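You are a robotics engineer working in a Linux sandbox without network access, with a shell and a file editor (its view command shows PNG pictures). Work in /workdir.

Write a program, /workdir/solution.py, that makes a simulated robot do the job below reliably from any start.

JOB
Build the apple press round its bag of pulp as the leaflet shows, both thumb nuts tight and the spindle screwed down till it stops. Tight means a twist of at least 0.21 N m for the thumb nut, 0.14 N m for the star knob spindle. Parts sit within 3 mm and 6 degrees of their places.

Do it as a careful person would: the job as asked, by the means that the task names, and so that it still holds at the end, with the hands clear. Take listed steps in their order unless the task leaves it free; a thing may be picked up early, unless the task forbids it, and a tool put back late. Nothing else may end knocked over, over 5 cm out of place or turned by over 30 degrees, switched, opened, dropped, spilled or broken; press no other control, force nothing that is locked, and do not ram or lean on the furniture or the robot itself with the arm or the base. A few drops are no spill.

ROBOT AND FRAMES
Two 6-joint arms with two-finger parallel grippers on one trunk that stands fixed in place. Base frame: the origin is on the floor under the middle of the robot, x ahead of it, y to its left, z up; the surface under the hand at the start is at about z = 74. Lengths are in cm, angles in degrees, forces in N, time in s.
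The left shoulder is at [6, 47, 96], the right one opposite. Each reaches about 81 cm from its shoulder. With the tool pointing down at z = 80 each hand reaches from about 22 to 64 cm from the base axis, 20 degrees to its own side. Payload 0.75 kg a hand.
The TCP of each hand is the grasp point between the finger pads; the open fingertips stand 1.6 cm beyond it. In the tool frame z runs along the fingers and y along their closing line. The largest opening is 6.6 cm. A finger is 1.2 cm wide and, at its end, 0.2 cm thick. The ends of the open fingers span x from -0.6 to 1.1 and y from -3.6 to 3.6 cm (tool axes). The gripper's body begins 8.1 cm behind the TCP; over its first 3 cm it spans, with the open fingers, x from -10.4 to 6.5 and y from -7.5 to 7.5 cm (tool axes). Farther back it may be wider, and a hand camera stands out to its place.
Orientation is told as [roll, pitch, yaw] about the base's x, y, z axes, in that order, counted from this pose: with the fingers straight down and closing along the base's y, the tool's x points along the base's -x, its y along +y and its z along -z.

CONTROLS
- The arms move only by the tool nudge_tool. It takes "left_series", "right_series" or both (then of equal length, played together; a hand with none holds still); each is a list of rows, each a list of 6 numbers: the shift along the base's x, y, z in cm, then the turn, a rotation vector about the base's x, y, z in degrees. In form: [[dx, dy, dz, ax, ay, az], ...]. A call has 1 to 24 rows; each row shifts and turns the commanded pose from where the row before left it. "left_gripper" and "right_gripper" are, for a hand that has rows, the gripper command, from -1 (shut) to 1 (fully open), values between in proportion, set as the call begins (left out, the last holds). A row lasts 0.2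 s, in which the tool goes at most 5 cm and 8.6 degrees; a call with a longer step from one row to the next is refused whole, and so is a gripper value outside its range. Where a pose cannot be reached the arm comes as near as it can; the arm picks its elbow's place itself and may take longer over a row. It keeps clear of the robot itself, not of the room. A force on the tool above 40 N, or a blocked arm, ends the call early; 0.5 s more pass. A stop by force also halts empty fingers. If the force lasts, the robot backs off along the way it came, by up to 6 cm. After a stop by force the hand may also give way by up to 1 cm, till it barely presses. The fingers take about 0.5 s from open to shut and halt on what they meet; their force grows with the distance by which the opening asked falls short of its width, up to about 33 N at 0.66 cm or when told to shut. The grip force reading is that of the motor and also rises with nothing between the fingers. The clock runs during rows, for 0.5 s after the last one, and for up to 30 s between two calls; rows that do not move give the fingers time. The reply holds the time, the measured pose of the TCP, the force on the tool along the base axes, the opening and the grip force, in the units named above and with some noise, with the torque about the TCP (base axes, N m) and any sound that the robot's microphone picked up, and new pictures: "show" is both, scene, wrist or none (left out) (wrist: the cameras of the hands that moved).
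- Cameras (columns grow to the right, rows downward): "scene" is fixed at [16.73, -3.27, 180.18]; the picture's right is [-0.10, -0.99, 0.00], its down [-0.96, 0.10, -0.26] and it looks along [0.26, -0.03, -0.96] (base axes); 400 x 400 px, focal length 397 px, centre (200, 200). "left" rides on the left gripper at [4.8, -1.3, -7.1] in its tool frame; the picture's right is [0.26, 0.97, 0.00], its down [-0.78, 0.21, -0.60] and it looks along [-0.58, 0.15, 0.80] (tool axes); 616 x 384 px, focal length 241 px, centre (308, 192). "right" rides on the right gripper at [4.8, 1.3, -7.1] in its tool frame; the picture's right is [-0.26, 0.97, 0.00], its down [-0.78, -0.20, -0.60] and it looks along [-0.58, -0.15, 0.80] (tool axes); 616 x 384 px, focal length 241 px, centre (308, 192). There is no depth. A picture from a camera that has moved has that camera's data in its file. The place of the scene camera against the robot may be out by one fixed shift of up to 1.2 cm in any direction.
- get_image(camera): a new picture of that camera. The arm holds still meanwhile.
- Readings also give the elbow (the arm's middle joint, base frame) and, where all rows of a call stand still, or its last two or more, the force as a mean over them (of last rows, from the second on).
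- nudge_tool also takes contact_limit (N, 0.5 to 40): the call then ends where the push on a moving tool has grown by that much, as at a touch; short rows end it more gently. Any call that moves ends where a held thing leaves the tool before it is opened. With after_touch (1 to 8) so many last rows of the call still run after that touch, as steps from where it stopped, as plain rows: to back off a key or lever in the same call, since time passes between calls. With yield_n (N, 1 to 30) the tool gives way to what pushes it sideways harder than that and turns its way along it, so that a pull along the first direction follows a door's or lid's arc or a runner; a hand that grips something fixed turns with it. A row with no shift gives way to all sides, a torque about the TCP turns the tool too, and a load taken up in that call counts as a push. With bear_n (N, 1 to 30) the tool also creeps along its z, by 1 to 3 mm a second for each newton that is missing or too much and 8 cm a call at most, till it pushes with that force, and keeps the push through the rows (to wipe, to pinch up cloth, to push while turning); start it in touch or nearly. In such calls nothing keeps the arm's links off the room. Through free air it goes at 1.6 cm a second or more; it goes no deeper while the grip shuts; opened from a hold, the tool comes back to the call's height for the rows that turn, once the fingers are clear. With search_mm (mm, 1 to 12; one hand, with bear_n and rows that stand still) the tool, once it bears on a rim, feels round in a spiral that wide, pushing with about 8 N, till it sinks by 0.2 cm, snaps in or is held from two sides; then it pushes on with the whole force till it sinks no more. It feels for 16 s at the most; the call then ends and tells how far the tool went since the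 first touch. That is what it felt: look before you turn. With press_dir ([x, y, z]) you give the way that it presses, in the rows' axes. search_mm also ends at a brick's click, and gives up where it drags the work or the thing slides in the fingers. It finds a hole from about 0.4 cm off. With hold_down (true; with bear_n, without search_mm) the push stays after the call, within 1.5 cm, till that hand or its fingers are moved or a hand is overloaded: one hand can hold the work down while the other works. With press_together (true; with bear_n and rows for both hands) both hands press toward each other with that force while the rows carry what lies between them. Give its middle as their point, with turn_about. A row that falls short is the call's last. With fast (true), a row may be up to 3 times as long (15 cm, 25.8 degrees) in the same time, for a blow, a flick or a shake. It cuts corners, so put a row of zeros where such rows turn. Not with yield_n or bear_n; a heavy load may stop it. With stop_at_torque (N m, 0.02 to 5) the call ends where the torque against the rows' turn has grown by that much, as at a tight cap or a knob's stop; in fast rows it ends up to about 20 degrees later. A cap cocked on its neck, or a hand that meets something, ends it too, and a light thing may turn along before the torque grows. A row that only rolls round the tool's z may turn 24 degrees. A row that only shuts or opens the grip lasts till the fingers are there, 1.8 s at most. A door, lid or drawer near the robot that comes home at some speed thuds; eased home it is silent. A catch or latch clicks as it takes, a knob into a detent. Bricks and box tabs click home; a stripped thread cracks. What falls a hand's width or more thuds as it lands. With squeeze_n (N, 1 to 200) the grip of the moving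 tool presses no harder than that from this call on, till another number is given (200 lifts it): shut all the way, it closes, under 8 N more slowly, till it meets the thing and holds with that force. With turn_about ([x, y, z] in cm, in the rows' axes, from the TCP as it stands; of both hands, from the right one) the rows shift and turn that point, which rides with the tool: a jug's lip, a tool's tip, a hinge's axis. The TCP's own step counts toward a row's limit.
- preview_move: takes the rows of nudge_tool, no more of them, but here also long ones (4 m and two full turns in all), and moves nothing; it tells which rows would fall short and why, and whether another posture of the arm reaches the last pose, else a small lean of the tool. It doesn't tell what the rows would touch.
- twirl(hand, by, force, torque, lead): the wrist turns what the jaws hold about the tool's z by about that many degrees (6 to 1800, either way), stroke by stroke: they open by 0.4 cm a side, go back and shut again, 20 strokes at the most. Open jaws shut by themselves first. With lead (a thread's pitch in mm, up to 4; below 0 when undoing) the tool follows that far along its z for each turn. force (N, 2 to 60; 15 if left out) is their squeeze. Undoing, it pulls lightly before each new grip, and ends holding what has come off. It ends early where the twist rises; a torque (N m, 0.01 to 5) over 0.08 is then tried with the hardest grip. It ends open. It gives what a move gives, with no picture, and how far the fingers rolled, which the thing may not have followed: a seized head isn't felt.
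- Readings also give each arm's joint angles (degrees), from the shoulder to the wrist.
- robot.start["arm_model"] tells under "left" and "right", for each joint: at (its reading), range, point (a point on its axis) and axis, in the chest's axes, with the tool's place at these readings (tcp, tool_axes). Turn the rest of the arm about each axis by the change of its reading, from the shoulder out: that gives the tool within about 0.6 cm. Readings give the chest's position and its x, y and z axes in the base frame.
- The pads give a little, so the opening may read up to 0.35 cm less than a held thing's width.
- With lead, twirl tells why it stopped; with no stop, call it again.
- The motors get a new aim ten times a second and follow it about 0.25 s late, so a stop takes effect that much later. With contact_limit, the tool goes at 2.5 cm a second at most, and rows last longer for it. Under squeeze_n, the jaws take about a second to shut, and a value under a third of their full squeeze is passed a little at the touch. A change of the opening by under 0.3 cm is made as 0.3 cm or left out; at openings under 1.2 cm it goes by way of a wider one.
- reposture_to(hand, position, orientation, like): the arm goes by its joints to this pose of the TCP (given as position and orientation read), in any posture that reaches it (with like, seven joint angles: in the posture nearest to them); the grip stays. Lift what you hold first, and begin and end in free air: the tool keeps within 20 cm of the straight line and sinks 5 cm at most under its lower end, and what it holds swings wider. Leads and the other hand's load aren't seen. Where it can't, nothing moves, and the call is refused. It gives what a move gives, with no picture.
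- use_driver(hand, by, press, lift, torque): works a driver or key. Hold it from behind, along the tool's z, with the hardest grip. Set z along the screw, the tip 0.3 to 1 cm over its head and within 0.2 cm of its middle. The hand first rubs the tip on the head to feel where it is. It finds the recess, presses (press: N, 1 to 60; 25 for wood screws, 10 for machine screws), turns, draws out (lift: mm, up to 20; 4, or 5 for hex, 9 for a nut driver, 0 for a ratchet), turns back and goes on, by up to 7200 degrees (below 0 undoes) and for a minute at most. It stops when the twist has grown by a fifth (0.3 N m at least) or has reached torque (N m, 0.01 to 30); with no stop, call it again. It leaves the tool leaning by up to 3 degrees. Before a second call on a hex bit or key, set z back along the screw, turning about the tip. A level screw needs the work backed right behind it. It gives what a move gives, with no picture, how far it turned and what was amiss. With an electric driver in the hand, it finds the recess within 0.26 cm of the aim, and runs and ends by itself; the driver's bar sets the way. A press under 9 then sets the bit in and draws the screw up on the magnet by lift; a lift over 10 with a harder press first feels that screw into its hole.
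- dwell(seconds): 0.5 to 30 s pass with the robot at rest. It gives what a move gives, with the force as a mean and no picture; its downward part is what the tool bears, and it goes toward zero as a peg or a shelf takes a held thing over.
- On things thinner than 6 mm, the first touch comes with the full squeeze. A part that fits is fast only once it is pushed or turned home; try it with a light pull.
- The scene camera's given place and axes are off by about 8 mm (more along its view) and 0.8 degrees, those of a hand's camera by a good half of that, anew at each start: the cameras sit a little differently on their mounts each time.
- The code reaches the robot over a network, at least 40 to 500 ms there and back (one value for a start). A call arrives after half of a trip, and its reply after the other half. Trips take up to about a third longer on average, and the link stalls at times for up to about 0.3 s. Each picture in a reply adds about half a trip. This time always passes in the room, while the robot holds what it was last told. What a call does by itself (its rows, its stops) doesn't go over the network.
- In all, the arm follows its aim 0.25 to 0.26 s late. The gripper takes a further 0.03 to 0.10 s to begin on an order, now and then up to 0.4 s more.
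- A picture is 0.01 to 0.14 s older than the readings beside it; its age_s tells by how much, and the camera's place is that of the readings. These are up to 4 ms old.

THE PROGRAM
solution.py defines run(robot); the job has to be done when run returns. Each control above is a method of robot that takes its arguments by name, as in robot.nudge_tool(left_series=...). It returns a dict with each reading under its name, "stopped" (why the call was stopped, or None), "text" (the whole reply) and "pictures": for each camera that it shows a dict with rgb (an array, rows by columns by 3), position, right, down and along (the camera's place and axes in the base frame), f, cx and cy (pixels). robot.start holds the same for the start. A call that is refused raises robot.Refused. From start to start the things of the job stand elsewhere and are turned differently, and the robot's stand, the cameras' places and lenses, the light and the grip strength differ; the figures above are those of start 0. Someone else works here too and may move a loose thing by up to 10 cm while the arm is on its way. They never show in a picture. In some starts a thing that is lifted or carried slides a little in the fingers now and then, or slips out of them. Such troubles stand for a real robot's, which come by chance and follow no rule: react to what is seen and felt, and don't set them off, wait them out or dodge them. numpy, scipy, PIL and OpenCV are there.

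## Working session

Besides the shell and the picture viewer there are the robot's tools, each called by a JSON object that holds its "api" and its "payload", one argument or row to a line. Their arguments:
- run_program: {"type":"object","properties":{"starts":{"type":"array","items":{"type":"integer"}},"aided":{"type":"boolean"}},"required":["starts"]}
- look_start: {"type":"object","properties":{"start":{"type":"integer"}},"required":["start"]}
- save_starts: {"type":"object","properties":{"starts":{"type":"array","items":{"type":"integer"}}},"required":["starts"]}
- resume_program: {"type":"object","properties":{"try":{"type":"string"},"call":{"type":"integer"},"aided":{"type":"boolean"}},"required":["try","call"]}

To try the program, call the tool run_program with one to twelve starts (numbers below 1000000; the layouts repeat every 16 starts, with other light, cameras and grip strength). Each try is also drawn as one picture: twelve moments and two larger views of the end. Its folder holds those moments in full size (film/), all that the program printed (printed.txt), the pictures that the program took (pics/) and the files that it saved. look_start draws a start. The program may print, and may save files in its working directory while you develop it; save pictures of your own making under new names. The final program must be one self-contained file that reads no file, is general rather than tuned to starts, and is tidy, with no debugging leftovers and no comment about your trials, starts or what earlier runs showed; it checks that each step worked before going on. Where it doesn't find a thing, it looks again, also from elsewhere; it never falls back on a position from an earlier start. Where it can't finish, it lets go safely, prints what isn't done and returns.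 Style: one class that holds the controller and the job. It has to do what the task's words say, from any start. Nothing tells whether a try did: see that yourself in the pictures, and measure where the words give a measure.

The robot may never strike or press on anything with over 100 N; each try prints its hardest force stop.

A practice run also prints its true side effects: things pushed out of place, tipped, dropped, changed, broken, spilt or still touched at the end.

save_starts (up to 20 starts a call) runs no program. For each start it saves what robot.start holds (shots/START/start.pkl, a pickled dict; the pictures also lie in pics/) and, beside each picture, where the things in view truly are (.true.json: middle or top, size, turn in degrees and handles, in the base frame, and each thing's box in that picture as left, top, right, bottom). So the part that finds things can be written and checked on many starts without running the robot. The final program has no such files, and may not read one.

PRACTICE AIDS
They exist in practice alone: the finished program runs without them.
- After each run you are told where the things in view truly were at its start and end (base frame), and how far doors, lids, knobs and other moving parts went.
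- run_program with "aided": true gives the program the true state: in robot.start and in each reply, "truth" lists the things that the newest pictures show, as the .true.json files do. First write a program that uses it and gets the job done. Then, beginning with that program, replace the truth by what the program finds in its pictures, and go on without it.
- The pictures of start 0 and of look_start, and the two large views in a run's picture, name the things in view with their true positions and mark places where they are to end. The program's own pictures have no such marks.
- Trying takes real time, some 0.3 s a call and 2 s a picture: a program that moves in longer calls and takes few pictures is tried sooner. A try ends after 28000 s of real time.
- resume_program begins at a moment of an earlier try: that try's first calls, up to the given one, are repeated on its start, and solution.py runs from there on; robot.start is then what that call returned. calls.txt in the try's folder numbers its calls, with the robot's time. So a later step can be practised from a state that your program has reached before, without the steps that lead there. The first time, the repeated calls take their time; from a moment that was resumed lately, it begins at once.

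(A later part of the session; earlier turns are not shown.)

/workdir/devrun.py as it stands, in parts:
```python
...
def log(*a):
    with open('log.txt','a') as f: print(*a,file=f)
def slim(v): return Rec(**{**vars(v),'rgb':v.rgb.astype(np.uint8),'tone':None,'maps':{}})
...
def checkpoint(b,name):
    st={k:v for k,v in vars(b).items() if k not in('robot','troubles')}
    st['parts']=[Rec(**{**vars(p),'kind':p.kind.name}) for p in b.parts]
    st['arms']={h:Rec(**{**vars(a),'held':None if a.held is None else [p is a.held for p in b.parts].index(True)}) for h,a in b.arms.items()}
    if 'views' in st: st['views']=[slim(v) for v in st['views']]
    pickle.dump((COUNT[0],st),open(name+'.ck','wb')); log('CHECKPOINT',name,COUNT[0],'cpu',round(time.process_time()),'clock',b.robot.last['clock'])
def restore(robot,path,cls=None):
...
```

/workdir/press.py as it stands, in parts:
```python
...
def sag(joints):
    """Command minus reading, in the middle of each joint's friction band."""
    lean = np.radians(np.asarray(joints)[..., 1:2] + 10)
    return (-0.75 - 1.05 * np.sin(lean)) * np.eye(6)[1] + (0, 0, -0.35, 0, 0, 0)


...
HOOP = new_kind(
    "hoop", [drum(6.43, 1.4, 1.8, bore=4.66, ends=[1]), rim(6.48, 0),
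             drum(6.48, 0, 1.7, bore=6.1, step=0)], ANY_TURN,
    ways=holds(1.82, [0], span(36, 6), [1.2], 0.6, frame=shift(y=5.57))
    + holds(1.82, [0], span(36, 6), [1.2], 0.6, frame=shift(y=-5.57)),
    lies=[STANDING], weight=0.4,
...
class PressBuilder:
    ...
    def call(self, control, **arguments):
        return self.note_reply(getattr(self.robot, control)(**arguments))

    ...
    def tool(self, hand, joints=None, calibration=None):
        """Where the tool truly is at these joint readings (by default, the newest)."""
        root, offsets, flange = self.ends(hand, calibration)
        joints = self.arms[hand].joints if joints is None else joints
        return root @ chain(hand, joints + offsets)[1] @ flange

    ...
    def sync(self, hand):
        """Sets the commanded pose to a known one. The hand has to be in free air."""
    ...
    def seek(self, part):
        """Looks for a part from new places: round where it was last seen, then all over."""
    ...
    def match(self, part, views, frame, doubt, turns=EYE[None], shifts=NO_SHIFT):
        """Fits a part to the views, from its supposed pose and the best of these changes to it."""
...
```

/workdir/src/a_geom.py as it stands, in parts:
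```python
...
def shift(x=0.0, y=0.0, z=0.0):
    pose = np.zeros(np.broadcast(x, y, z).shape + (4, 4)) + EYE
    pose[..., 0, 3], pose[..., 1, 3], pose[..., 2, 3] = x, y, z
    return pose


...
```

View /workdir/runs/063_start127/film.png

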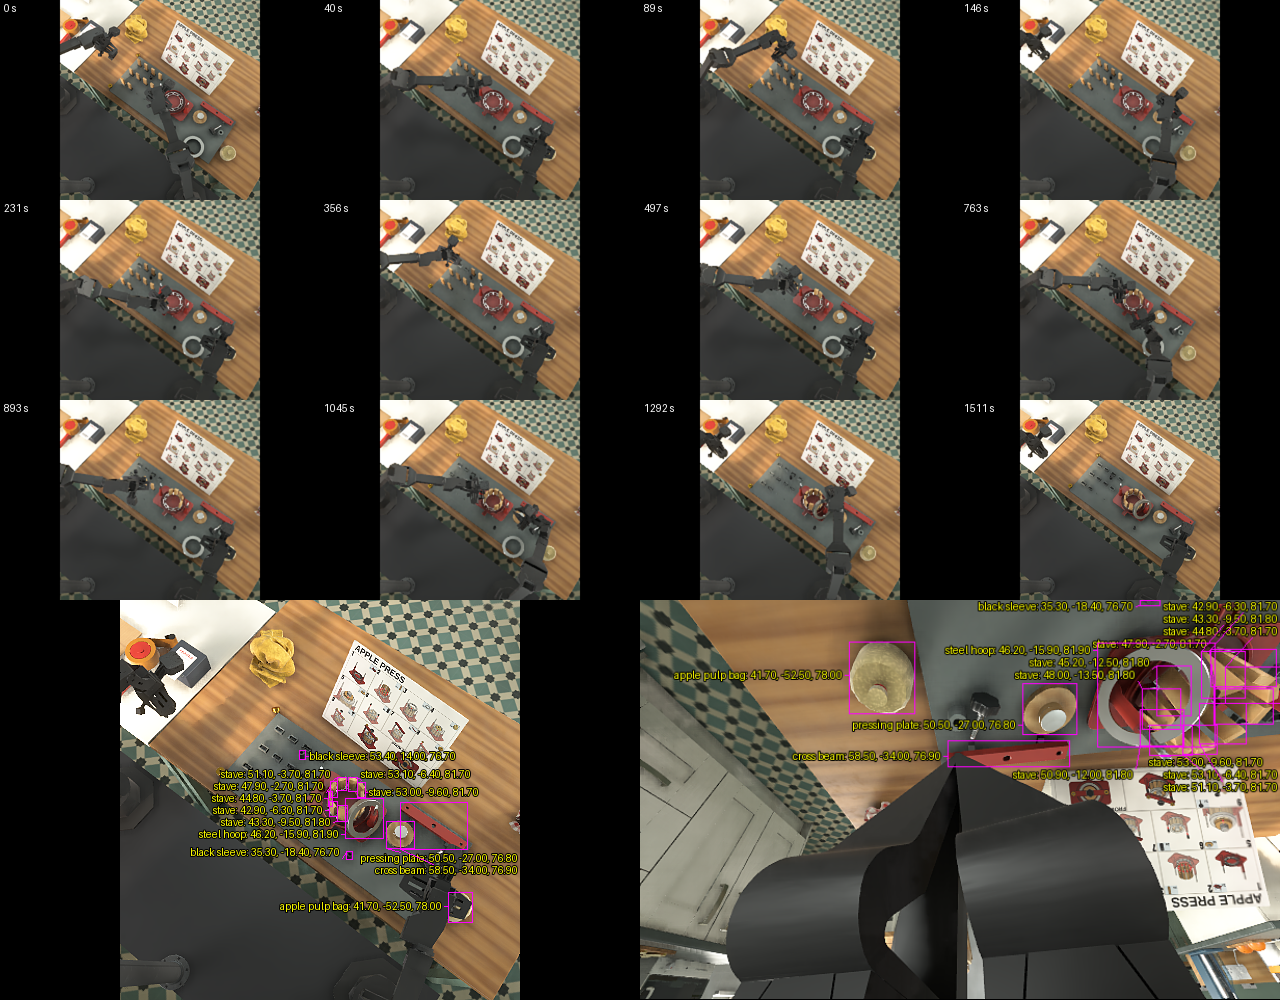

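```bash
cd /workdir; export OMP_NUM_THREADS=1; sed -n 60,159p src/b_vision.py; python - <<'E'
import glob,re
n=0
for d in sorted(glob.glob('runs/0[3-6]*')):
    try: L=open(d+'/log.txt').read().split('\n')
    except: continue
    n+=any(l.startswith('CHECKPOINT stock') for l in L)
    for i,l in enumerate(L):
        if l.startswith('TROUBLE') and ('left the tool' in l or 'slipped out' in l):
            mv=[x for x in L[:i] if x.startswith('MOVE')]; 
            if not mv: continue
            j=max(k for k in range(i) if L[k].startswith('MOVE')); stage=[x.split()[0] for x in L[j:i] if re.match('(shut|lift|watch|enter|seat)',x)]
            idn=[x for x in L[i:i+60] if x.startswith('identify') and 'True True' in x]
            print(d[5:],mv[-1].split()[1],stage[-1:],re.findall(r'row \d+',l), re.findall(r'\[.*',idn[0])[0].replace('  ',' ') if idn else 'LOST')
print(n,'runs')
E
```

```text
def edge_normals(view, edges):
    """The pixels of these edge points, and the normals of the edges there."""
    pixels = project(view, edges[:, :3])
    tangent = unit(project(view, edges[:, :3] + 0.01 * edges[:, 3:]) - pixels)
    return pixels, tangent[:, ::-1] * (-1, 1)


def nearest_edge(view, pixels, normals, reach):
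    """Offset (px) along each normal to the likeliest edge in the picture, and its contrast."""
    offsets = span(2.5 * reach + 1.5, 0.5)
    line = pixels[:, None] + offsets[:, None] * normals[:, None]
    aside = 1.2 * normals[:, None, ::-1] * (1, -1)
    colour = sum(sample(view.tone, line + k * aside) for k in (-1, 0, 1)) / 3
    slope = norm(colour[:, 2:] - colour[:, :-2], axis=2)
    before, here, after = slope[:, :-2], slope[:, 1:-1], slope[:, 2:]
    offsets = offsets[2:-2] + 0.25 * (before - after) / np.minimum(before - 2 * here + after, -1e-6)
    contrast = np.where((here > before) & (here >= after) & (here > 3), here, 0)
    offsets = np.where(contrast > 0, offsets, 0)
    best = (np.sqrt(contrast) * np.exp(-0.35 * (offsets / reach) ** 2)).argmax(1)
    return offsets[np.arange(len(best)), best], contrast[np.arange(len(best)), best]


def align(shape, frame, views, others, doubt, reaches=(3, 2, 1.5, 1, 1)):
    """The small motion that lays the shape's edges on those in the views.

    `doubt` is how far the shape may be off, along and about the axes of `frame`. The result
    also tells the share of edges that were met and how firmly the pictures fix the motion.
    """
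    prior = np.diag(1.0 / np.square(doubt))
    six, start, sets = np.zeros(6), EYE, []
    for k, reach in enumerate([*reaches, reaches[-1]]):
        now = frame @ motion(six)
        if k in (0, len(reaches) - 2):
            start = now
            sets = [seen_edges(v, placed(shape, now @ inv(frame)), others) for v in views]
        carry = now @ inv(start)
        firmness, pull, met = np.zeros((6, 6)), np.zeros(6), [np.zeros(0)]
        for view, edges in zip(views, sets):
            if not len(edges):
                continue
            edges = moved_edges(carry, edges)
            pixels, normals = edge_normals(view, edges)
            offset, contrast = nearest_edge(view, pixels, normals, reach)
            depth = (edges[:, :3] - view.pose[:3, 3]) @ view.pose[:3, 2]
            inward = -(normals * (pixels - view.centre)).sum(1)
            rate = np.c_[view.f * normals, inward] / depth[:, None] @ view.pose[:3, :3].T
            lever = np.cross(edges[:, :3] - now[:3, 3], rate) * np.pi / 180
            rows = np.hstack([rate @ now[:3, :3], lever @ now[:3, :3]])
            weight = np.clip(contrast / 15, 0, 1) / (1 + (offset / (0.6 * reach)) ** 2) / reach
            firmness += rows.T @ (rows * weight[:, None])
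            pull += rows.T @ (weight * offset)
            met.append(np.clip(contrast / 8, 0, 1) * np.exp(-0.5 * (offset / 0.8) ** 2))
        if k < len(reaches):
            six = six_of(motion(six) @ motion(solve(firmness + prior, pull - prior @ six)))
    met = np.concatenate(met)
    return Rec(change=now @ inv(frame), six=six, doubt=doubt, firmness=firmness, count=len(met),
               share=met.sum() / (len(met) + 5))


def edge_maps(view, blur):
    """How strong an edge runs near each pixel, for eight directions of its normal."""
    if blur not in view.maps:
        smooth = cv2.GaussianBlur(view.tone, (0, 0), 0.7)
        dx, dy = [cv2.Sobel(smooth, -1, *order, scale=1 / 8) for order in ((1, 0), (0, 1))]
        xx, xy, yy = (dx * dx).sum(2), (dx * dy).sum(2), (dy * dy).sum(2)
        lead, strength = np.arctan2(2 * xy, xx - yy), np.sqrt(xx + yy)
        strength = np.clip((strength - 2) / 8, 0, 1)
        maps = []
        for k in range(8):
            one = strength * np.clip(np.cos(lead - k * np.pi / 4), 0, 1) ** 4
            one = cv2.GaussianBlur(one.astype(np.float32), (0, 0), blur)
            maps.append(np.pad(one - cv2.blur(one, (12 * blur + 1,) * 2), 1))
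        view.maps = {blur: np.round(127 * np.array(maps)).astype(np.int8)}
    return view.maps[blur]


def search(shape, poses, shifts, views, others, blur=1, keep=3, most=150):
    """The best few of these poses, each tried with all these shifts, by the edges in the views."""
    found = []
    for pose in poses:
        score, count = np.zeros(len(shifts)), 20
        for view in views:
            edges = seen_edges(view, placed(shape, pose), others)
            edges = edges[::len(edges) // most + 1]
            normals = edge_normals(view, edges)[1]
            way = np.round(np.arctan2(normals[:, 1], normals[:, 0]) * 8 / np.pi).astype(int) % 8
            maps = edge_maps(view, blur)
            pixels = project(view, edges[:, :3] + shifts[:, None]) + 1.5
            column = pixels[..., 0].clip(0, maps.shape[2] - 1).astype(int)
            row = pixels[..., 1].clip(0, maps.shape[1] - 1).astype(int)
            score += maps[way, row, column].sum(1, dtype=float)
            count += len(edges)
        for _ in range(2):
            best = score.argmax()
            found.append((score[best] / count, shift(*shifts[best]) @ pose))
            score[norm(shifts - shifts[best], axis=1) < 0.6] = -np.inf
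    return [pose for _, pose in sorted(found, key=lambda pair: -pair[0])[:keep]]

035_start2 nut ['seat'] ['row 19'] LOST
035_start6 bag ['lift'] ['row 8'] LOST
036_start17 bag ['lift'] ['row 13'] [ -7.47 -32.36  4.76] [-0.  0.01 1. ]
036_start17 spindle ['lift'] ['row 7'] [ -0.76 -43.65  3.72] [ 0. -0. -1.]
036_start25 hoop [] ['row 2'] [ -9.48 -21.43  1.76] [-0. 0. 1.]
040_start36 stave ['lift'] ['row 6'] LOST
045_start56 nut ['lift'] ['row 6'] [-15.81 41.66  0.86] [-0.06 0.  1. ]
045_start60 hoop ['lift'] ['row 9'] [-10.65 -21.43  1.74] [-0.01 0.  1. ]
047_start57 bag ['lift'] ['row 1'] [ -9.39 -33.68  4.92] [0.01 0.  1. ]
047_start68 hoop ['lift'] ['row 11'] [-16.94 -27.47  1.74] [-0.  -0.01 1. ]
047_start68 plate ['lift'] ['row 9'] [ 0.34 -19.99  2.73] [-0.02 0.01 1. ]
054_start79 spindle ['lift'] ['row 4'] [ 2.11 -30.41  2.32] [-0.96 0.15 0.25]
054_start89 sleeve ['lift'] ['row 9'] [ 1.59 19.55 2.47] [-0.48 0.74 0.48]
056_start101 bag ['lift'] ['row 8'] [-12.18 -43.64  3.97] [ 0.02 -0.01 1. ]
056_start108 bag ['lift'] ['row 11'] [ -8.18 -43.7  3.93] [-0. 0. 1.]
063_start123 stave ['enter'] ['row 2'] [13.51 3.96 2.11] [-0.34 0.93 0.15]
063_start123 plate ['lift'] ['row 14'] [ -5.05 -22.66  2.7 ] [ 0.  -0.01 1. ]
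063_start127 hoop ['lift'] ['row 23'] LOST
063_start129 hoop ['shut'] ['row 2'] [ -8.86 -21.59  1.76] [-0. -0. 1.]
96 runs
```

```bash
cd /workdir; export OMP_NUM_THREADS=1; cp -r src src_063; grep -n "CHECKPOINT step9" runs/063_start127/log.txt; sed -n '/^def distance/,/^def hidden/p' src/a_geom.py; sed -n 1,22p src/a_geom.py; cat > solution.py <<'E'
import sys; sys.path.insert(0,'/workdir')
from devrun import *
@guard
def run(robot):
    b=restore(robot,'/workdir/runs/063_start127/step9.ck'); CENTRE.append(np.array([48,-8,74.]))
    b.call('dwell',seconds=0.5)
    hoop=[p for p in b.parts if p.kind is HOOP][0]; arm=b.arms['right']
    arm.aim=arm.joints+sag(arm.joints)
    for h in b.arms: b.sync(h)
    log('tool',b.tool('right')[:3,3],b.tool('right')[:3,1])
    hoop.haunts=[hoop.pose,shift(z=10.58)]; hoop.pose=shift(-2.5,-6,0.85); hoop.sure=False
    checkpoint(b,'lost')
    old=b.identify; keep=[]
    def ident(part,views):
        pickle.dump([slim(v) for v in views],open('views.pkl','wb')); part.sure=False
    b.identify=ident
    b.seek(hoop)
E
grep -n "^6[67][0-9] " runs/063_start127/calls.txt | sed -n 8,16p | cut -c1-100
```

```text
479:CHECKPOINT step9 637 cpu 92 clock 1219.3
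def distance(shape, points, cap):
    """How far each point is from the shape (negative inside), up to `cap`."""
    out = np.full(len(points), float(cap))
    low, high = points.min(0) - cap, points.max(0) + cap
    columns = points.T.copy()
    for solid in shape:
        if solid.kind == "wires":
            continue
        corners = moved(solid.pose, solid.corners)
        first, last = corners.min(0), corners.max(0)
        if (first > high).any() or (last < low).any():
            continue
        near = np.flatnonzero((columns[Z] < last[Z] + cap) & (abs(
            columns[Y] - (first[Y] + last[Y]) / 2) < (last[Y] - first[Y]) / 2 + cap))
        near = near[(columns[X, near] > first[X] - cap) & (columns[X, near] < last[X] + cap)]
        if not len(near):
            continue
        local = (points[near] - solid.pose[:3, 3]) @ solid.pose[:3, :3]
        if solid.kind == "slab":
            over = solid.planes[:, :3] @ local.T + solid.planes[:, 3:]
            over = np.maximum(over[::2], over[1::2])
        else:
            radial, z = np.hypot(local[:, 0], local[:, 1]), local[:, 2]
            side = radial - np.interp(z, (solid.z0, solid.z1), solid.radii)
            side = np.maximum(side, solid.bore - radial) if solid.bore else side
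            over = np.array([side, np.maximum(solid.z0 - z, z - solid.z1)])
        gap = norm(np.maximum(over, 0), axis=0) + np.minimum(over.max(0), 0)
        out[near] = np.minimum(out[near], gap)
    return out


def hidden(shape, eye, points, shrink=0.04):
"""Builds the apple press round its bag of pulp.

The hand cameras first calibrate both arms on the press and its parts board, then find the parts by
their colours and edges. Each part is fetched, measured in the fingers, seated under the eye of the
other hand and checked where it rests. The nuts and the spindle are turned till the twist is there.

Lengths are in cm and angles in degrees. Poses are 4 x 4 matrices in the press frame: its origin
is on the table top under the middle of the press, z is up and the spout points along -x.
A step that goes wrong raises RuntimeError and is tried anew; LookupError ends the job.
"""
from itertools import islice, product
from types import SimpleNamespace as Rec

import cv2
import numpy as np
from scipy.spatial.distance import cdist
from scipy.spatial.transform import Rotation

X, Y, Z = 0, 1, 2
EYE = np.eye(4)
inv, norm, solve = np.linalg.inv, np.linalg.norm, np.linalg.solve

667:667 1282.8 s nudge_tool
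668:668 1286.4 s nudge_tool
669:669 1292.2 s nudge_tool
670:670 1294.0 s dwell
671:671 1299.9 s nudge_tool
672:672 1300.9 s reposture_to
673:673 1301.9 s nudge_tool
674:674 1304.2 s nudge_tool
675:675 1309.3 s nudge_tool
```

{"api": "resume_program", "payload": {
  "try": "063_start127",
  "call": 670,
  "aided": true
}}

```text
start 127: the program ran to its end; ended at 1470 s after 73 calls; force stops 0; side effects: none; picture: runs/064_start127/film.png
truly, at the start (base frame, cm): stave middle [56.5, 26.0, 79.1], turned -90.0 degrees; stave middle [56.5, 20.2, 79.1], turned -90.0 degrees; stave middle [56.5, 14.4, 79.1], turned -90.0 degrees; stave middle [56.5, 8.6, 79.1], turned -90.0 degrees; stave middle [48.0, 26.0, 79.1], turned -90.0 degrees; stave middle [48.0, 20.2, 79.1], turned -90.0 degrees; stave middle [48.0, 14.4, 79.1], turned -90.0 degrees; stave middle [48.0, 8.6, 79.1], turned -90.0 degrees; stave middle [39.5, 26.0, 79.1], turned -90.0 degrees; stave middle [39.5, 20.2, 79.1], turned -90.0 degrees; steel hoop middle [32.6, -34.0, 75.8], turned 118.0 degrees; apple pulp bag middle [41.7, -52.5, 78.0], turned -157.0 degrees; pressing plate middle [50.5, -27.0, 76.8], turned -90.0 degrees; cross beam middle [58.5, -34.0, 76.9], turned -90.0 degrees; black sleeve middle [53.4, 14.0, 76.7], turned -106.0 degrees; black sleeve middle [35.3, -18.4, 76.7], turned 85.0 degrees
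truly, at the end (base frame, cm): stave middle [53.0, -9.6, 81.7], turned -108.0 degrees; stave middle [53.1, -6.4, 81.7], turned -72.0 degrees; stave middle [50.9, -12.0, 81.8], turned -144.0 degrees; stave middle [51.1, -3.7, 81.7], turned -37.0 degrees; stave middle [48.0, -13.5, 81.8], turned -180.0 degrees; stave middle [47.9, -2.7, 81.7], turned 0.0 degrees; stave middle [45.2, -12.5, 81.8], turned -35.0 degrees; stave middle [44.8, -3.7, 81.7], turned -145.0 degrees; stave middle [43.3, -9.5, 81.8], turned -72.0 degrees; stave middle [42.9, -6.3, 81.7], turned 72.0 degrees; steel hoop middle [46.2, -15.9, 81.9], turned 78.0 degrees; apple pulp bag middle [41.7, -52.5, 78.0], turned -157.0 degrees; pressing plate middle [50.5, -27.0, 76.8], turned -90.0 degrees; cross beam middle [58.5, -34.0, 76.9], turned -90.0 degrees; black sleeve middle [53.4, 14.0, 76.7], turned -106.0 degrees; black sleeve middle [35.3, -18.4, 76.7], turned 85.0 degrees
```

```bash
cd /workdir; ls; wc -l src/*.py; cat solution.py; cat build.sh
```

```text
__pycache__
ba.py
build.sh
cal2.pkl
cal3.pkl
cal5.pkl
cal5.py
cal6.py
cand0.pkl
cand1.pkl
close.pkl
crop.py
data.py
dev.py
dev_solution.py
devrun.py
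dist.py
eng.py
exp1.py
exp2.py
final.py
final_055.py
kin.py
lf
lg
mem.txt
mont.py
o1.txt
o2.txt
old
pics
plot.py
press.py
press_old.py
rr.py
runs
shapefit.py
shots
show.py
sil.npy
solution.py
src
src_035
src_040
src_044
src_045
src_047
src_053
src_055
src_057
src_063
src_hover
st.py
start0
sv.py
t1.py
t10.py
t11.py
t12.py
t13.py
t14.py
t15.py
t16.py
t17.py
t18.py
t19.py
t2.py
t20.py
t21.py
t22.py
t23.py
t24.py
t25.py
t26.py
t27.py
t28.py
t29.py
t3.py
t30.py
t31.py
t32.py
t33.py
t34.py
t35.py
t36.py
t37.py
t38.py
t39.py
t4.py
t40.py
t41.py
t42.py
t43.py
t44.py
t45.py
t46.py
t47.py
t48.py
t49.py
t5.py
t50.py
t51.py
t52.py
t53.py
t54.py
t55.py
t56.py
t57.py
t58.py
t59.py
t6.py
t60.py
t61.py
t62.py
t63.py
t7.py
t8.py
t9.py
v
v0.pkl
viz.py
w0.pkl
w1.pkl
   296 src/a_geom.py
   159 src/b_vision.py
   105 src/c_arm.py
   186 src/d_kit.py
   459 src/e_ctl.py
   191 src/f_find.py
   168 src/g_fine.py
   249 src/h_hand.py
   105 src/i_screw.py
   153 src/j_job.py
  2071 total
import sys; sys.path.insert(0,'/workdir')
from devrun import *
@guard
def run(robot):
    b=restore(robot,'/workdir/runs/063_start127/step9.ck'); CENTRE.append(np.array([48,-8,74.]))
    b.call('dwell',seconds=0.5)
    hoop=[p for p in b.parts if p.kind is HOOP][0]; arm=b.arms['right']
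    arm.aim=arm.joints+sag(arm.joints)
    for h in b.arms: b.sync(h)
    log('tool',b.tool('right')[:3,3],b.tool('right')[:3,1])
    hoop.haunts=[hoop.pose,shift(z=10.58)]; hoop.pose=shift(-2.5,-6,0.85); hoop.sure=False
    checkpoint(b,'lost')
    old=b.identify; keep=[]
    def ident(part,views):
        pickle.dump([slim(v) for v in views],open('views.pkl','wb')); part.sure=False
    b.identify=ident
    b.seek(hoop)
#!/bin/bash
cd /workdir && cat src/[a-z]_*.py > press.py && grep -v "#dbg$" press.py > final.py && python - <<'E'
import ast,builtins,re
s=open('/workdir/final.py').read(); t=ast.parse(s)
for i,l in enumerate(s.split('\n')):
    if len(l)>100: print('long',i+1,len(l),l.strip()[:60])
words=re.findall(r'[A-Za-z_]\w*',s)
from collections import Counter; c=Counter(words)
for n in ast.walk(t):
    if isinstance(n,ast.FunctionDef):
        if c[n.name]<2 and n.name not in('__init__','run'): print('unused def',n.name)
        st={x.id for x in ast.walk(n) if isinstance(x,ast.Name) and isinstance(x.ctx,ast.Store)}|{a.arg for a in n.args.args}
        ld={x.id for x in ast.walk(n) if isinstance(x,ast.Name) and isinstance(x.ctx,ast.Load)}
        if st-ld-{'_','self'}: print('unused var',n.name,st-ld-{'_','self'})
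stored={x.id for x in ast.walk(t) if isinstance(x,ast.Name) and isinstance(x.ctx,ast.Store)}|{x.name for x in ast.walk(t) if isinstance(x,(ast.FunctionDef,ast.ClassDef,ast.ExceptHandler))}|{x.arg for x in ast.walk(t) if isinstance(x,ast.arg)}|{(x.asname or x.name) for x in ast.walk(t) if isinstance(x,ast.alias)}
loaded={x.id for x in ast.walk(t) if isinstance(x,ast.Name) and isinstance(x.ctx,ast.Load)}
print('undefined',loaded-stored-set(dir(builtins)),'unused',{x for x in stored-loaded if x and x.isupper()})
meths={x.name for x in ast.walk(t) if isinstance(x,ast.FunctionDef)}|{'robot','chance','troubles','base','fixed','parts','arms'}
print('unknown attrs',set(re.findall(r'self\.(\w+)',s))-meths, len(s.split('\n')),'lines')
E
```

```bash
cd /workdir; cat src/f_find.py
```

```text
    # -- finding the parts

    def lay_out(self, view, things):
        """Adds to a view the colours just over the table, of the ground there and of the light."""
        eye = view.pose[:3, 3]
        hits = CELLS + (CELLS - eye) * (PROBE / (eye[Z] - CELLS[:, Z:]))
        view.seen = (norm(CELLS - eye, axis=1) < 48) & (hits[:, X] > TABLE[0])
        view.seen[view.seen] = in_sight(view, hits[view.seen], things)
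        view.colour = tint_at(view, CELLS.reshape(*CELL_GRID, 3)).reshape(-1, 3)
        view.ground = WOOD * ~on_board(hits)[:, None]
        light = view.colour - view.ground
        usual = np.median(light[view.seen], 0) if view.seen.any() else 0
        levels = ((light - usual) * 100 * view.seen[:, None] + 128).clip(0, 255).astype(np.uint8)
        levels = cv2.medianBlur(levels.reshape(*CELL_GRID, 3), 45).reshape(-1, 3)
        view.light = usual - 1.28 + levels / 100

    def seeds(self, kind, views, others):
        """The free places on the table whose colour is most like that of this sort of part."""
        looks = sum(view.seen for view in views)
        votes = sum(view.seen * likeness(kind, view.colour - view.light, view.ground)
                    for view in views)
        radius = norm(grid(span(12, CELL), span(12, CELL)), axis=1).reshape(61, 61)
        patch = ((radius >= kind.radii[0]) & (radius <= kind.radii[1])).astype(float)

        def over_patch(values):
            return cv2.filter2D((values / (looks + 0.3)).reshape(CELL_GRID), -1,
                                patch / patch.sum(), borderType=cv2.BORDER_CONSTANT).ravel()

        free = distance(others, CELLS, 1) > 0.7
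        score = free * over_patch(votes) / (0.3 + 0.7 * over_patch(looks))
        least = max(0.4 * score.max(), 0.1 * min(1, 3 / kind.radii[1]))
        while score.max() > least:
            best = score.argmax()
            score[norm(CELLS - CELLS[best], axis=1) < 2.4] = 0
            yield CELLS[best] - (0, 0, PROBE)

    def guesses(self, part, views, others):
        """Sets of poses and shifts to try: askew where the part was, at rest on likely spots."""
        kind, tilts, spots = part.kind, grid(span(24, 6), span(24, 6)), []
        around = [span(1.2 + 0.2 * kind.radii[1], 0.135 + 0.022 * kind.radii[1])] * 2
        for pose in [] if part.pose is None else [part.pose] + part.haunts:
            core = shift(*(pose @ kind.core)[:3, 3])
            if all(norm(core[:3, 3] - spot) > 0.5 for spot in spots):
                yield (core @ spin(X, tilts[:, 0]) @ spin(Y, tilts[:, 1]) @ inv(core) @ pose,
                       grid(span(1.2, 0.2), span(1.2, 0.2), np.arange(-0.4, 2, 0.2)))
                spots.append(core[:3, 3])
        spots += islice(self.seeds(kind, views, others[2:]), 20 if kind.radii[1] < 3 else 8)
        for spot in spots:
            levels = np.unique(on_board(spot + grid(*[(-2, 0, 2)] * 2, [0])) * BOARD_TOP)
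            yield shift(*spot[:2], levels[-1]) @ kind.rests, grid(*around, levels - levels[-1])
        for spot in TRAY_SPOTS if part.looks > 1 else ():
            yield shift(*spot) @ kind.rests, grid(*around, (0, SOCKET_RIM - SOCKET_FLOOR))

    def best_fit(self, kind, poses, shifts, views, others):
        """The best fit of a sort of part that starts from any of these poses and shifts.

        Its worth grows with the edges and the colour that agree, and falls if it would float in
        the air or stick in something.
        """
        core = (poses @ kind.core)[:, :3, 3].mean(0)
        core[Z] = moved(poses[len(poses) // 2], kind.skin)[:, Z].min() + shifts[:, Z].mean() + PROBE
        points = core + grid(*[(-1, 1)] * 2, (0, 1, 2))
        uses = [in_sight(view, points, others).mean() / norm(view.pose[:3, 3] - core)
                for view in views]
        views = [views[k] for k in np.argsort(uses)[:-6:-1] if uses[k] > 0]
        fits, cell = [], norm(CELLS - core, axis=1).argmin()
        solids = others[:2] + others[len(self.fixed):]
        for start in search(kind.shape, poses, shifts, views, others, 1, 3 + len(poses) // 12, 60):
            fit = align(placed(kind.shape, start), start @ kind.core, views, others,
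                        [0.3] * 3 + [6] * 3)
            fit.pose, fit.views = fit.change @ start, views
            body = moved(fit.pose, kind.body)
            tints = [tint_at(view, body[None])[0, in_sight(view, body, others)] - view.light[cell]
                     for view in views]
            ground = WOOD * ~on_board(body.mean(0))
            colour = likeness(kind, np.vstack([np.zeros(3), *tints]), ground).mean()
            fit.colour = colour  #dbg
            gap = distance(others, moved(fit.pose, kind.skin), 1.5).min()
            buried = distance(solids, (fit.pose @ kind.core)[None, :3, 3], 1)[0] < 0
            unrest = max(gap - 0.3, -gap - 0.8, 2 * buried)
            fit.worth = 0.79 * fit.share / kind.usual + 0.3 * (colour - unrest)
            fits.append(fit)
        return max(fits, key=lambda fit: fit.worth)

    def grounded(self, kind, fit):
        """The fitted pose, drawn toward the cameras till the part doesn't stick in the table."""
        sunk = max(-distance(self.fixed[:2], moved(fit.pose, kind.skin), 1).min(), 0)
        ray = unit(sum(unit((view.pose - fit.pose)[:3, 3]) for view in fit.views))
        return shift(*ray * sunk / max(ray[Z], 0.3)) @ fit.pose

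    def identify(self, part, views):
        """Seeks a part in these views, and notes its pose and whether that is beyond doubt."""
        kind, others, best = part.kind, self.things(part), None
        for view in views:
            self.lay_out(view, others[2:])
        for poses, shifts in self.guesses(part, views, others):
            fit = self.best_fit(kind, poses, shifts, views, others)
            if fit.count > 35 and (best is None or fit.worth > best.worth):
                best = fit
            if best is not None and best.worth > 0.92 and best.count > 80:
                break
        part.sure = False
        if best is not None and best.worth > 0.78:
            well_seen = len(best.views) > 1 and best.count > 80
            part.pose = self.grounded(kind, best)
            part.sure = well_seen and best.worth > 0.92 - 0.015 * part.looks
        if best: log("identify", kind.name, best.worth > 0.78, part.sure, "w %.2f s %.2f c %.2f" % (best.worth, best.share, best.colour), best.count, len(best.views), (best.pose @ kind.middle)[:3, 3], best.pose[:3, 2])  #dbg
        if best: show(self, best.views[:2], part, best.pose)  #dbg

    def viewpoints(self, spots, need):
        """Postures of the empty hands that look at some of these spots, chosen by their need."""
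        for hand, arm in self.arms.items():
            for target in self.chance.choice(spots, 4, p=need ** 2 / (need ** 2).sum()):
                tools = self.sight_poses(hand, target, span(80, 20), range(-30, 60, 12), (19, 27))
                for tool, joints in zip(tools, self.joints_for(hand, tools)):
                    if arm.held is None and slack(joints) > 4 and tool[Z, 3] > 11:
                        eye = (tool @ arm.mount)[:3, 3]
                        seen = angle_between(spots - eye, tool[:3, :3] @ SIGHT) < 32
                        yield Rec(hand=hand, joints=joints, eye=eye, seen=seen)

    def next_view(self, part, spots, need, earlier):
        """A picture from a new place, which shows as many as may be of the spots that need it."""
        things, obstacles = self.things(part), self.things()
        eyes = np.array([view.pose[:3, 3] for view in earlier] + [(0, 0, 1e3)])

        def gain(eye, seen):
            novelty = 1 - np.exp(-(norm(eyes - eye, axis=1).min() / 13) ** 2)
            return novelty * seen * np.minimum(1, (20 / norm(spots - eye, axis=1)) ** 2)

        def best_first(offers):
            return sorted(offers, key=lambda offer: -gain(offer.eye, offer.seen) @ need)

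        def roomy(offer):
            return self.clearance(offer.hand, offer.joints, obstacles, cap=3.5)[0] > 3

        offers = list(islice(filter(roomy, best_first(self.viewpoints(spots, need))), 50))
        for offer in offers:
            offer.seen[offer.seen] = ~hidden(things, offer.eye, spots[offer.seen])
        for offer in best_first(offers):
            if self.make_way(offer.hand, offer.joints):
                self.travel(offer.hand, offer.joints)
                view = self.look(offer.hand)[0]
                need *= 1 - 0.7 * gain(offer.eye, in_sight(view, spots, things))
                return view
        raise RuntimeError("there is no place left to look from")

    def seek(self, part):
        """Looks for a part from new places: round where it was last seen, then all over."""
        spots, views = CELLS.reshape(*CELL_GRID, 3)[::4, ::4].reshape(-1, 3), []
        need, known = np.full(len(spots), 0.004), None
        part.haunts = ([] if part.pose is None else [part.pose]) + part.haunts[-2:]
        for looks in range(1, 9):
            if part.pose is not known:
                known = part.pose
                away = norm(spots[:, :2] - (known @ part.kind.middle)[:2, 3], axis=1)
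                need += np.exp(-(away / 3) ** 2) + 0.15 * np.exp(-(away / 11) ** 2)
            for _ in range(2):
                views.append(self.next_view(part, spots, need, views))
            part.looks = looks
            self.identify(part, views)
            if part.sure:
                return
        raise LookupError(f"the {part.kind.name} is nowhere to be seen")

    def find_leaflet(self, views):
        """Adds the leaflet's easel to the things to keep clear of; if unsure, with ample room."""
        edges, others = [wires(zip(LEAFLET, LEAFLET[1:] + LEAFLET[:1]), 1.0)], self.things()
        points = grid([20, 33], [-18, 18], [3, 22])
        views = sorted(views, key=lambda view: -in_sight(view, points, others).sum())[:8]
        starts = search(edges, shift(21) @ spin(Z, span(30, 1.5)),
                        grid(span(6, 0.3), span(18, 0.4), [0]), views, others, 2, 3, 60)
        fits = [align(placed(edges, start), start, views, others, [1, 1, 0.1, 0.3, 0.3, 2],
                      (5, 4, 3, 2, 1, 1)) for start in starts]
        fit, start = max(zip(fits, starts), key=lambda pair: pair[0].share)
        log("leaflet", six_of(fit.change @ start), round(fit.share, 2))  #dbg
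        pose, half = (fit.change @ start, 21.3) if fit.share > 0.5 else (shift(BOARD[1] + 1.5), 36)
        easel = slab(0, (-0.5, 19, -half, half), 27, (14, 16, -half, half), step=0)
        self.fixed += placed([easel], pose)

    def take_stock(self, views):
        """Finds the leaflet and the parts in the pictures of the whole table."""
        self.find_leaflet(views)
        for stave in self.parts:
            near = sorted(views, key=lambda view: norm((view.pose - stave.pose)[:3, 3]))[:8]
            fit = self.match(stave, near, stave.pose, [0.1, 0.1, 0.02, 1, 1, 1])
            stave.sure = fit.share > 0.7 * STAVE.usual
            log("stave", round(fit.share, 2), fit.count)  #dbg
        for kind in BEAM, PLATE, BAG, HOOP, SPINDLE, SLEEVE, SLEEVE, NUT, NUT:
            self.parts.append(new_part(kind))
            self.identify(self.parts[-1], views)
```

```bash
cd /workdir; cat src/j_job.py
```

```text
    # -- setting staves upright

    def crooked_staves(self):
        """Looks the basket over from several sides. Returns the staves that are out of place."""
        staves = list(islice(self.steps(), len(SOCKETS)))
        tops = np.array([(target.pose @ STAVE_TOP)[:3, 3] + (0, 0, 0.2) for _, target in staves])
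        need, views = np.ones(len(tops)), []
        for _ in range(4):
            views.append(self.next_view(None, tops, need, views))
        for part, target in staves:
            part.pose = target.pose
        for part, target in staves:
            fit = self.match(part, views, target.pose, (0.1, 0.1, 0.1, 2, 3, 2),
                             spin(Y, span(10, 1)))
            part.sure = fit.share > 0.72 * STAVE.usual
            part.pose = fit.pose if part.sure else part.pose
            log("review", "%.2f" % fit.share, fit.count, ((fit.pose - target.pose) @ STAVE.middle)[:3, 3])  #dbg
        return [(part, target) for part, target in staves if not (part.sure and sits(part, target))]

    def touch_for(self, part):
        """The hand and the tool pose that best put a fingertip on top of a stave."""
        top, others, offers = (part.pose @ STAVE_TOP)[:3, 3], self.things(part), []
        tools = shift(*top) @ pointing(*grid(span(90, 10), range(15, 76, 6)).T) @ shift(*-NAIL)
        for hand in SIDE:
            costs = self.reach_cost(hand, tools, 2) + 2 * tools[:, Z, Z]
            offers += [(costs[k] + self.room_cost(hand, tools[k], 0, 2, others, 0.3), hand, k)
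                       for k in np.flatnonzero(np.isfinite(costs))]
        cost, hand, k = min(offers, default=(np.inf, None, 0))
        log("touch", cost, hand, tools[k][:3, 2])  #dbg
        if cost == np.inf:
            raise RuntimeError("neither hand reaches the leaning stave")
        return hand, tools[k]

    def set_upright(self, part, target):
        """Puts a fingertip on top of a leaning stave and draws the top over the foot."""
        hand, tool = self.touch_for(part)
        x, y, _ = ((target.pose - part.pose) @ STAVE_TOP)[:3, 3]
        way = shift([0, 0, x, x], [0, 0, y, y], [0.6, -0.25, -0.25, 2]) @ tool
        self.set_opening(hand, SPARE)
        self.go_to(hand, shift(z=2) @ tool)
        self.look(hand)
        self.set_opening(hand, 0)
        self.steer(hand, way[0], NAIL)
        for start, end in zip(way, way[1:]):
            self.glide(hand, end, 0.3, start)
            log("upright", (end - self.tool(hand))[:3, 3], self.arms[hand].force)  #dbg
        self.set_opening(hand, SPARE)

    def straighten_staves(self):
        """Makes sure that all staves stand upright in their sockets."""
        for _ in range(5):
            try:
                crooked = self.crooked_staves()
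                if not crooked:
                    return
                for part, target in crooked:
                    if part.sure and norm((part.pose - target.pose)[:3, 3]) < 0.3:
                        self.set_upright(part, target)
                    else:
                        self.install(part, target)
            except self.troubles as trouble:
                self.recover(trouble)
        raise LookupError("a stave won't stand upright")

    def bind_staves(self, hoop, target):
        """Puts the hoop on the upright staves; takes it off again if a stave is amiss under it."""
        for _ in range(3):
            self.straighten_staves()
            self.install(hoop, target)
            log("REVIEW under the hoop")  #dbg
            if not (self.crooked_staves() and self.crooked_staves()):
                return
            self.install(hoop, self.halts(hoop)[0])
        raise LookupError("the staves won't stay in their sockets")

    # -- the job

    def steps(self):
        """The parts with their places, in the leaflet's order."""
        def of(kind):
            return [part for part in self.parts if part.kind is kind]

        def posts(kind):
            parts = sorted(of(kind), key=lambda part: 0 if part.pose is None else -part.pose[Y, 3])
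            return zip(parts, (POST_Y, -POST_Y))

        yield from zip(of(STAVE), map(socket_place, SOCKET_ORDER))
        yield of(HOOP)[0], place(shift(z=10.58), 1.42, within=0.26, loose=True)
        yield of(BAG)[0], place(shift(z=SOCKET_FLOOR), 8.9, within=0.26, loose=True)
        yield of(PLATE)[0], place(shift(z=9.25), 3.15, within=0.26, loose=True)
        for sleeve, y in posts(SLEEVE):
            yield sleeve, place(shift(0, y, POST_SHOULDER), ROD_TOP - POST_SHOULDER, (0, 1, 2))
        yield of(BEAM)[0], place(shift(z=15.28), ROD_TOP - 15.28, within=0.3)
        for nut, y in posts(NUT):
            yield nut, place(shift(0, y, 17.63), ROD_TOP - 17.63, thread=NUT_THREAD)
        yield of(SPINDLE)[0], place(shift(z=14.8), 2.06, (0, 0.6), thread=SPINDLE_THREAD)

    def put_down(self, hand):
        """Sets a held part down in a free place, or else lowers it till it touches, and lets go."""
        arm, part = self.arms[hand], self.arms[hand].held
        for halt in self.halts(part):
            try:
                plan = self.plan(part, None, halt)
                if plan:
                    self.deliver(plan)
                    self.release(plan)
            except self.troubles as trouble:
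                self.recover(trouble)
            if arm.held is None:
                return
        self.nudge(hand, [[0, 0, -1.5, 0, 0, 0]] * 20, contact_limit=12)
        part.pose, arm.held = self.pose_of(part), None
        self.set_opening(hand, min(arm.width + SPARE, OPEN))
        self.sync(hand)

    def park(self):
        """Gets both hands empty and clear of the work."""
        for hand, arm in self.arms.items():
            for _ in range(3):
                try:
                    if arm.held is not None:
                        self.put_down(hand)
                    self.travel(hand, REST)
                    break
                except self.troubles as trouble:
                    self.recover(trouble)

    def build(self):
        """Does the job, or as much of it as can be done."""
        done = 0
        try:
            self.wake()
            self.find_press()
            self.take_stock(self.survey())
            checkpoint(self, "stock")  #dbg
            for part, target in self.steps():
                log("STEP", done, part.kind.name)  #dbg
                if part.kind is HOOP:
                    self.bind_staves(part, target)
                else:
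                    self.install(part, target)
                checkpoint(self, "step%d" % done)  #dbg
                done += 1
            print("The press is built, the nuts are tight and the spindle is screwed down.")
        except (LookupError, *self.troubles) as trouble:
            log("GIVE UP", trouble)  #dbg
            print(f"Stopped: {trouble}. Not done: {', '.join(kind.name for kind in ORDER[done:])}.")
        self.park()


def run(robot):
    PressBuilder(robot).build()
```

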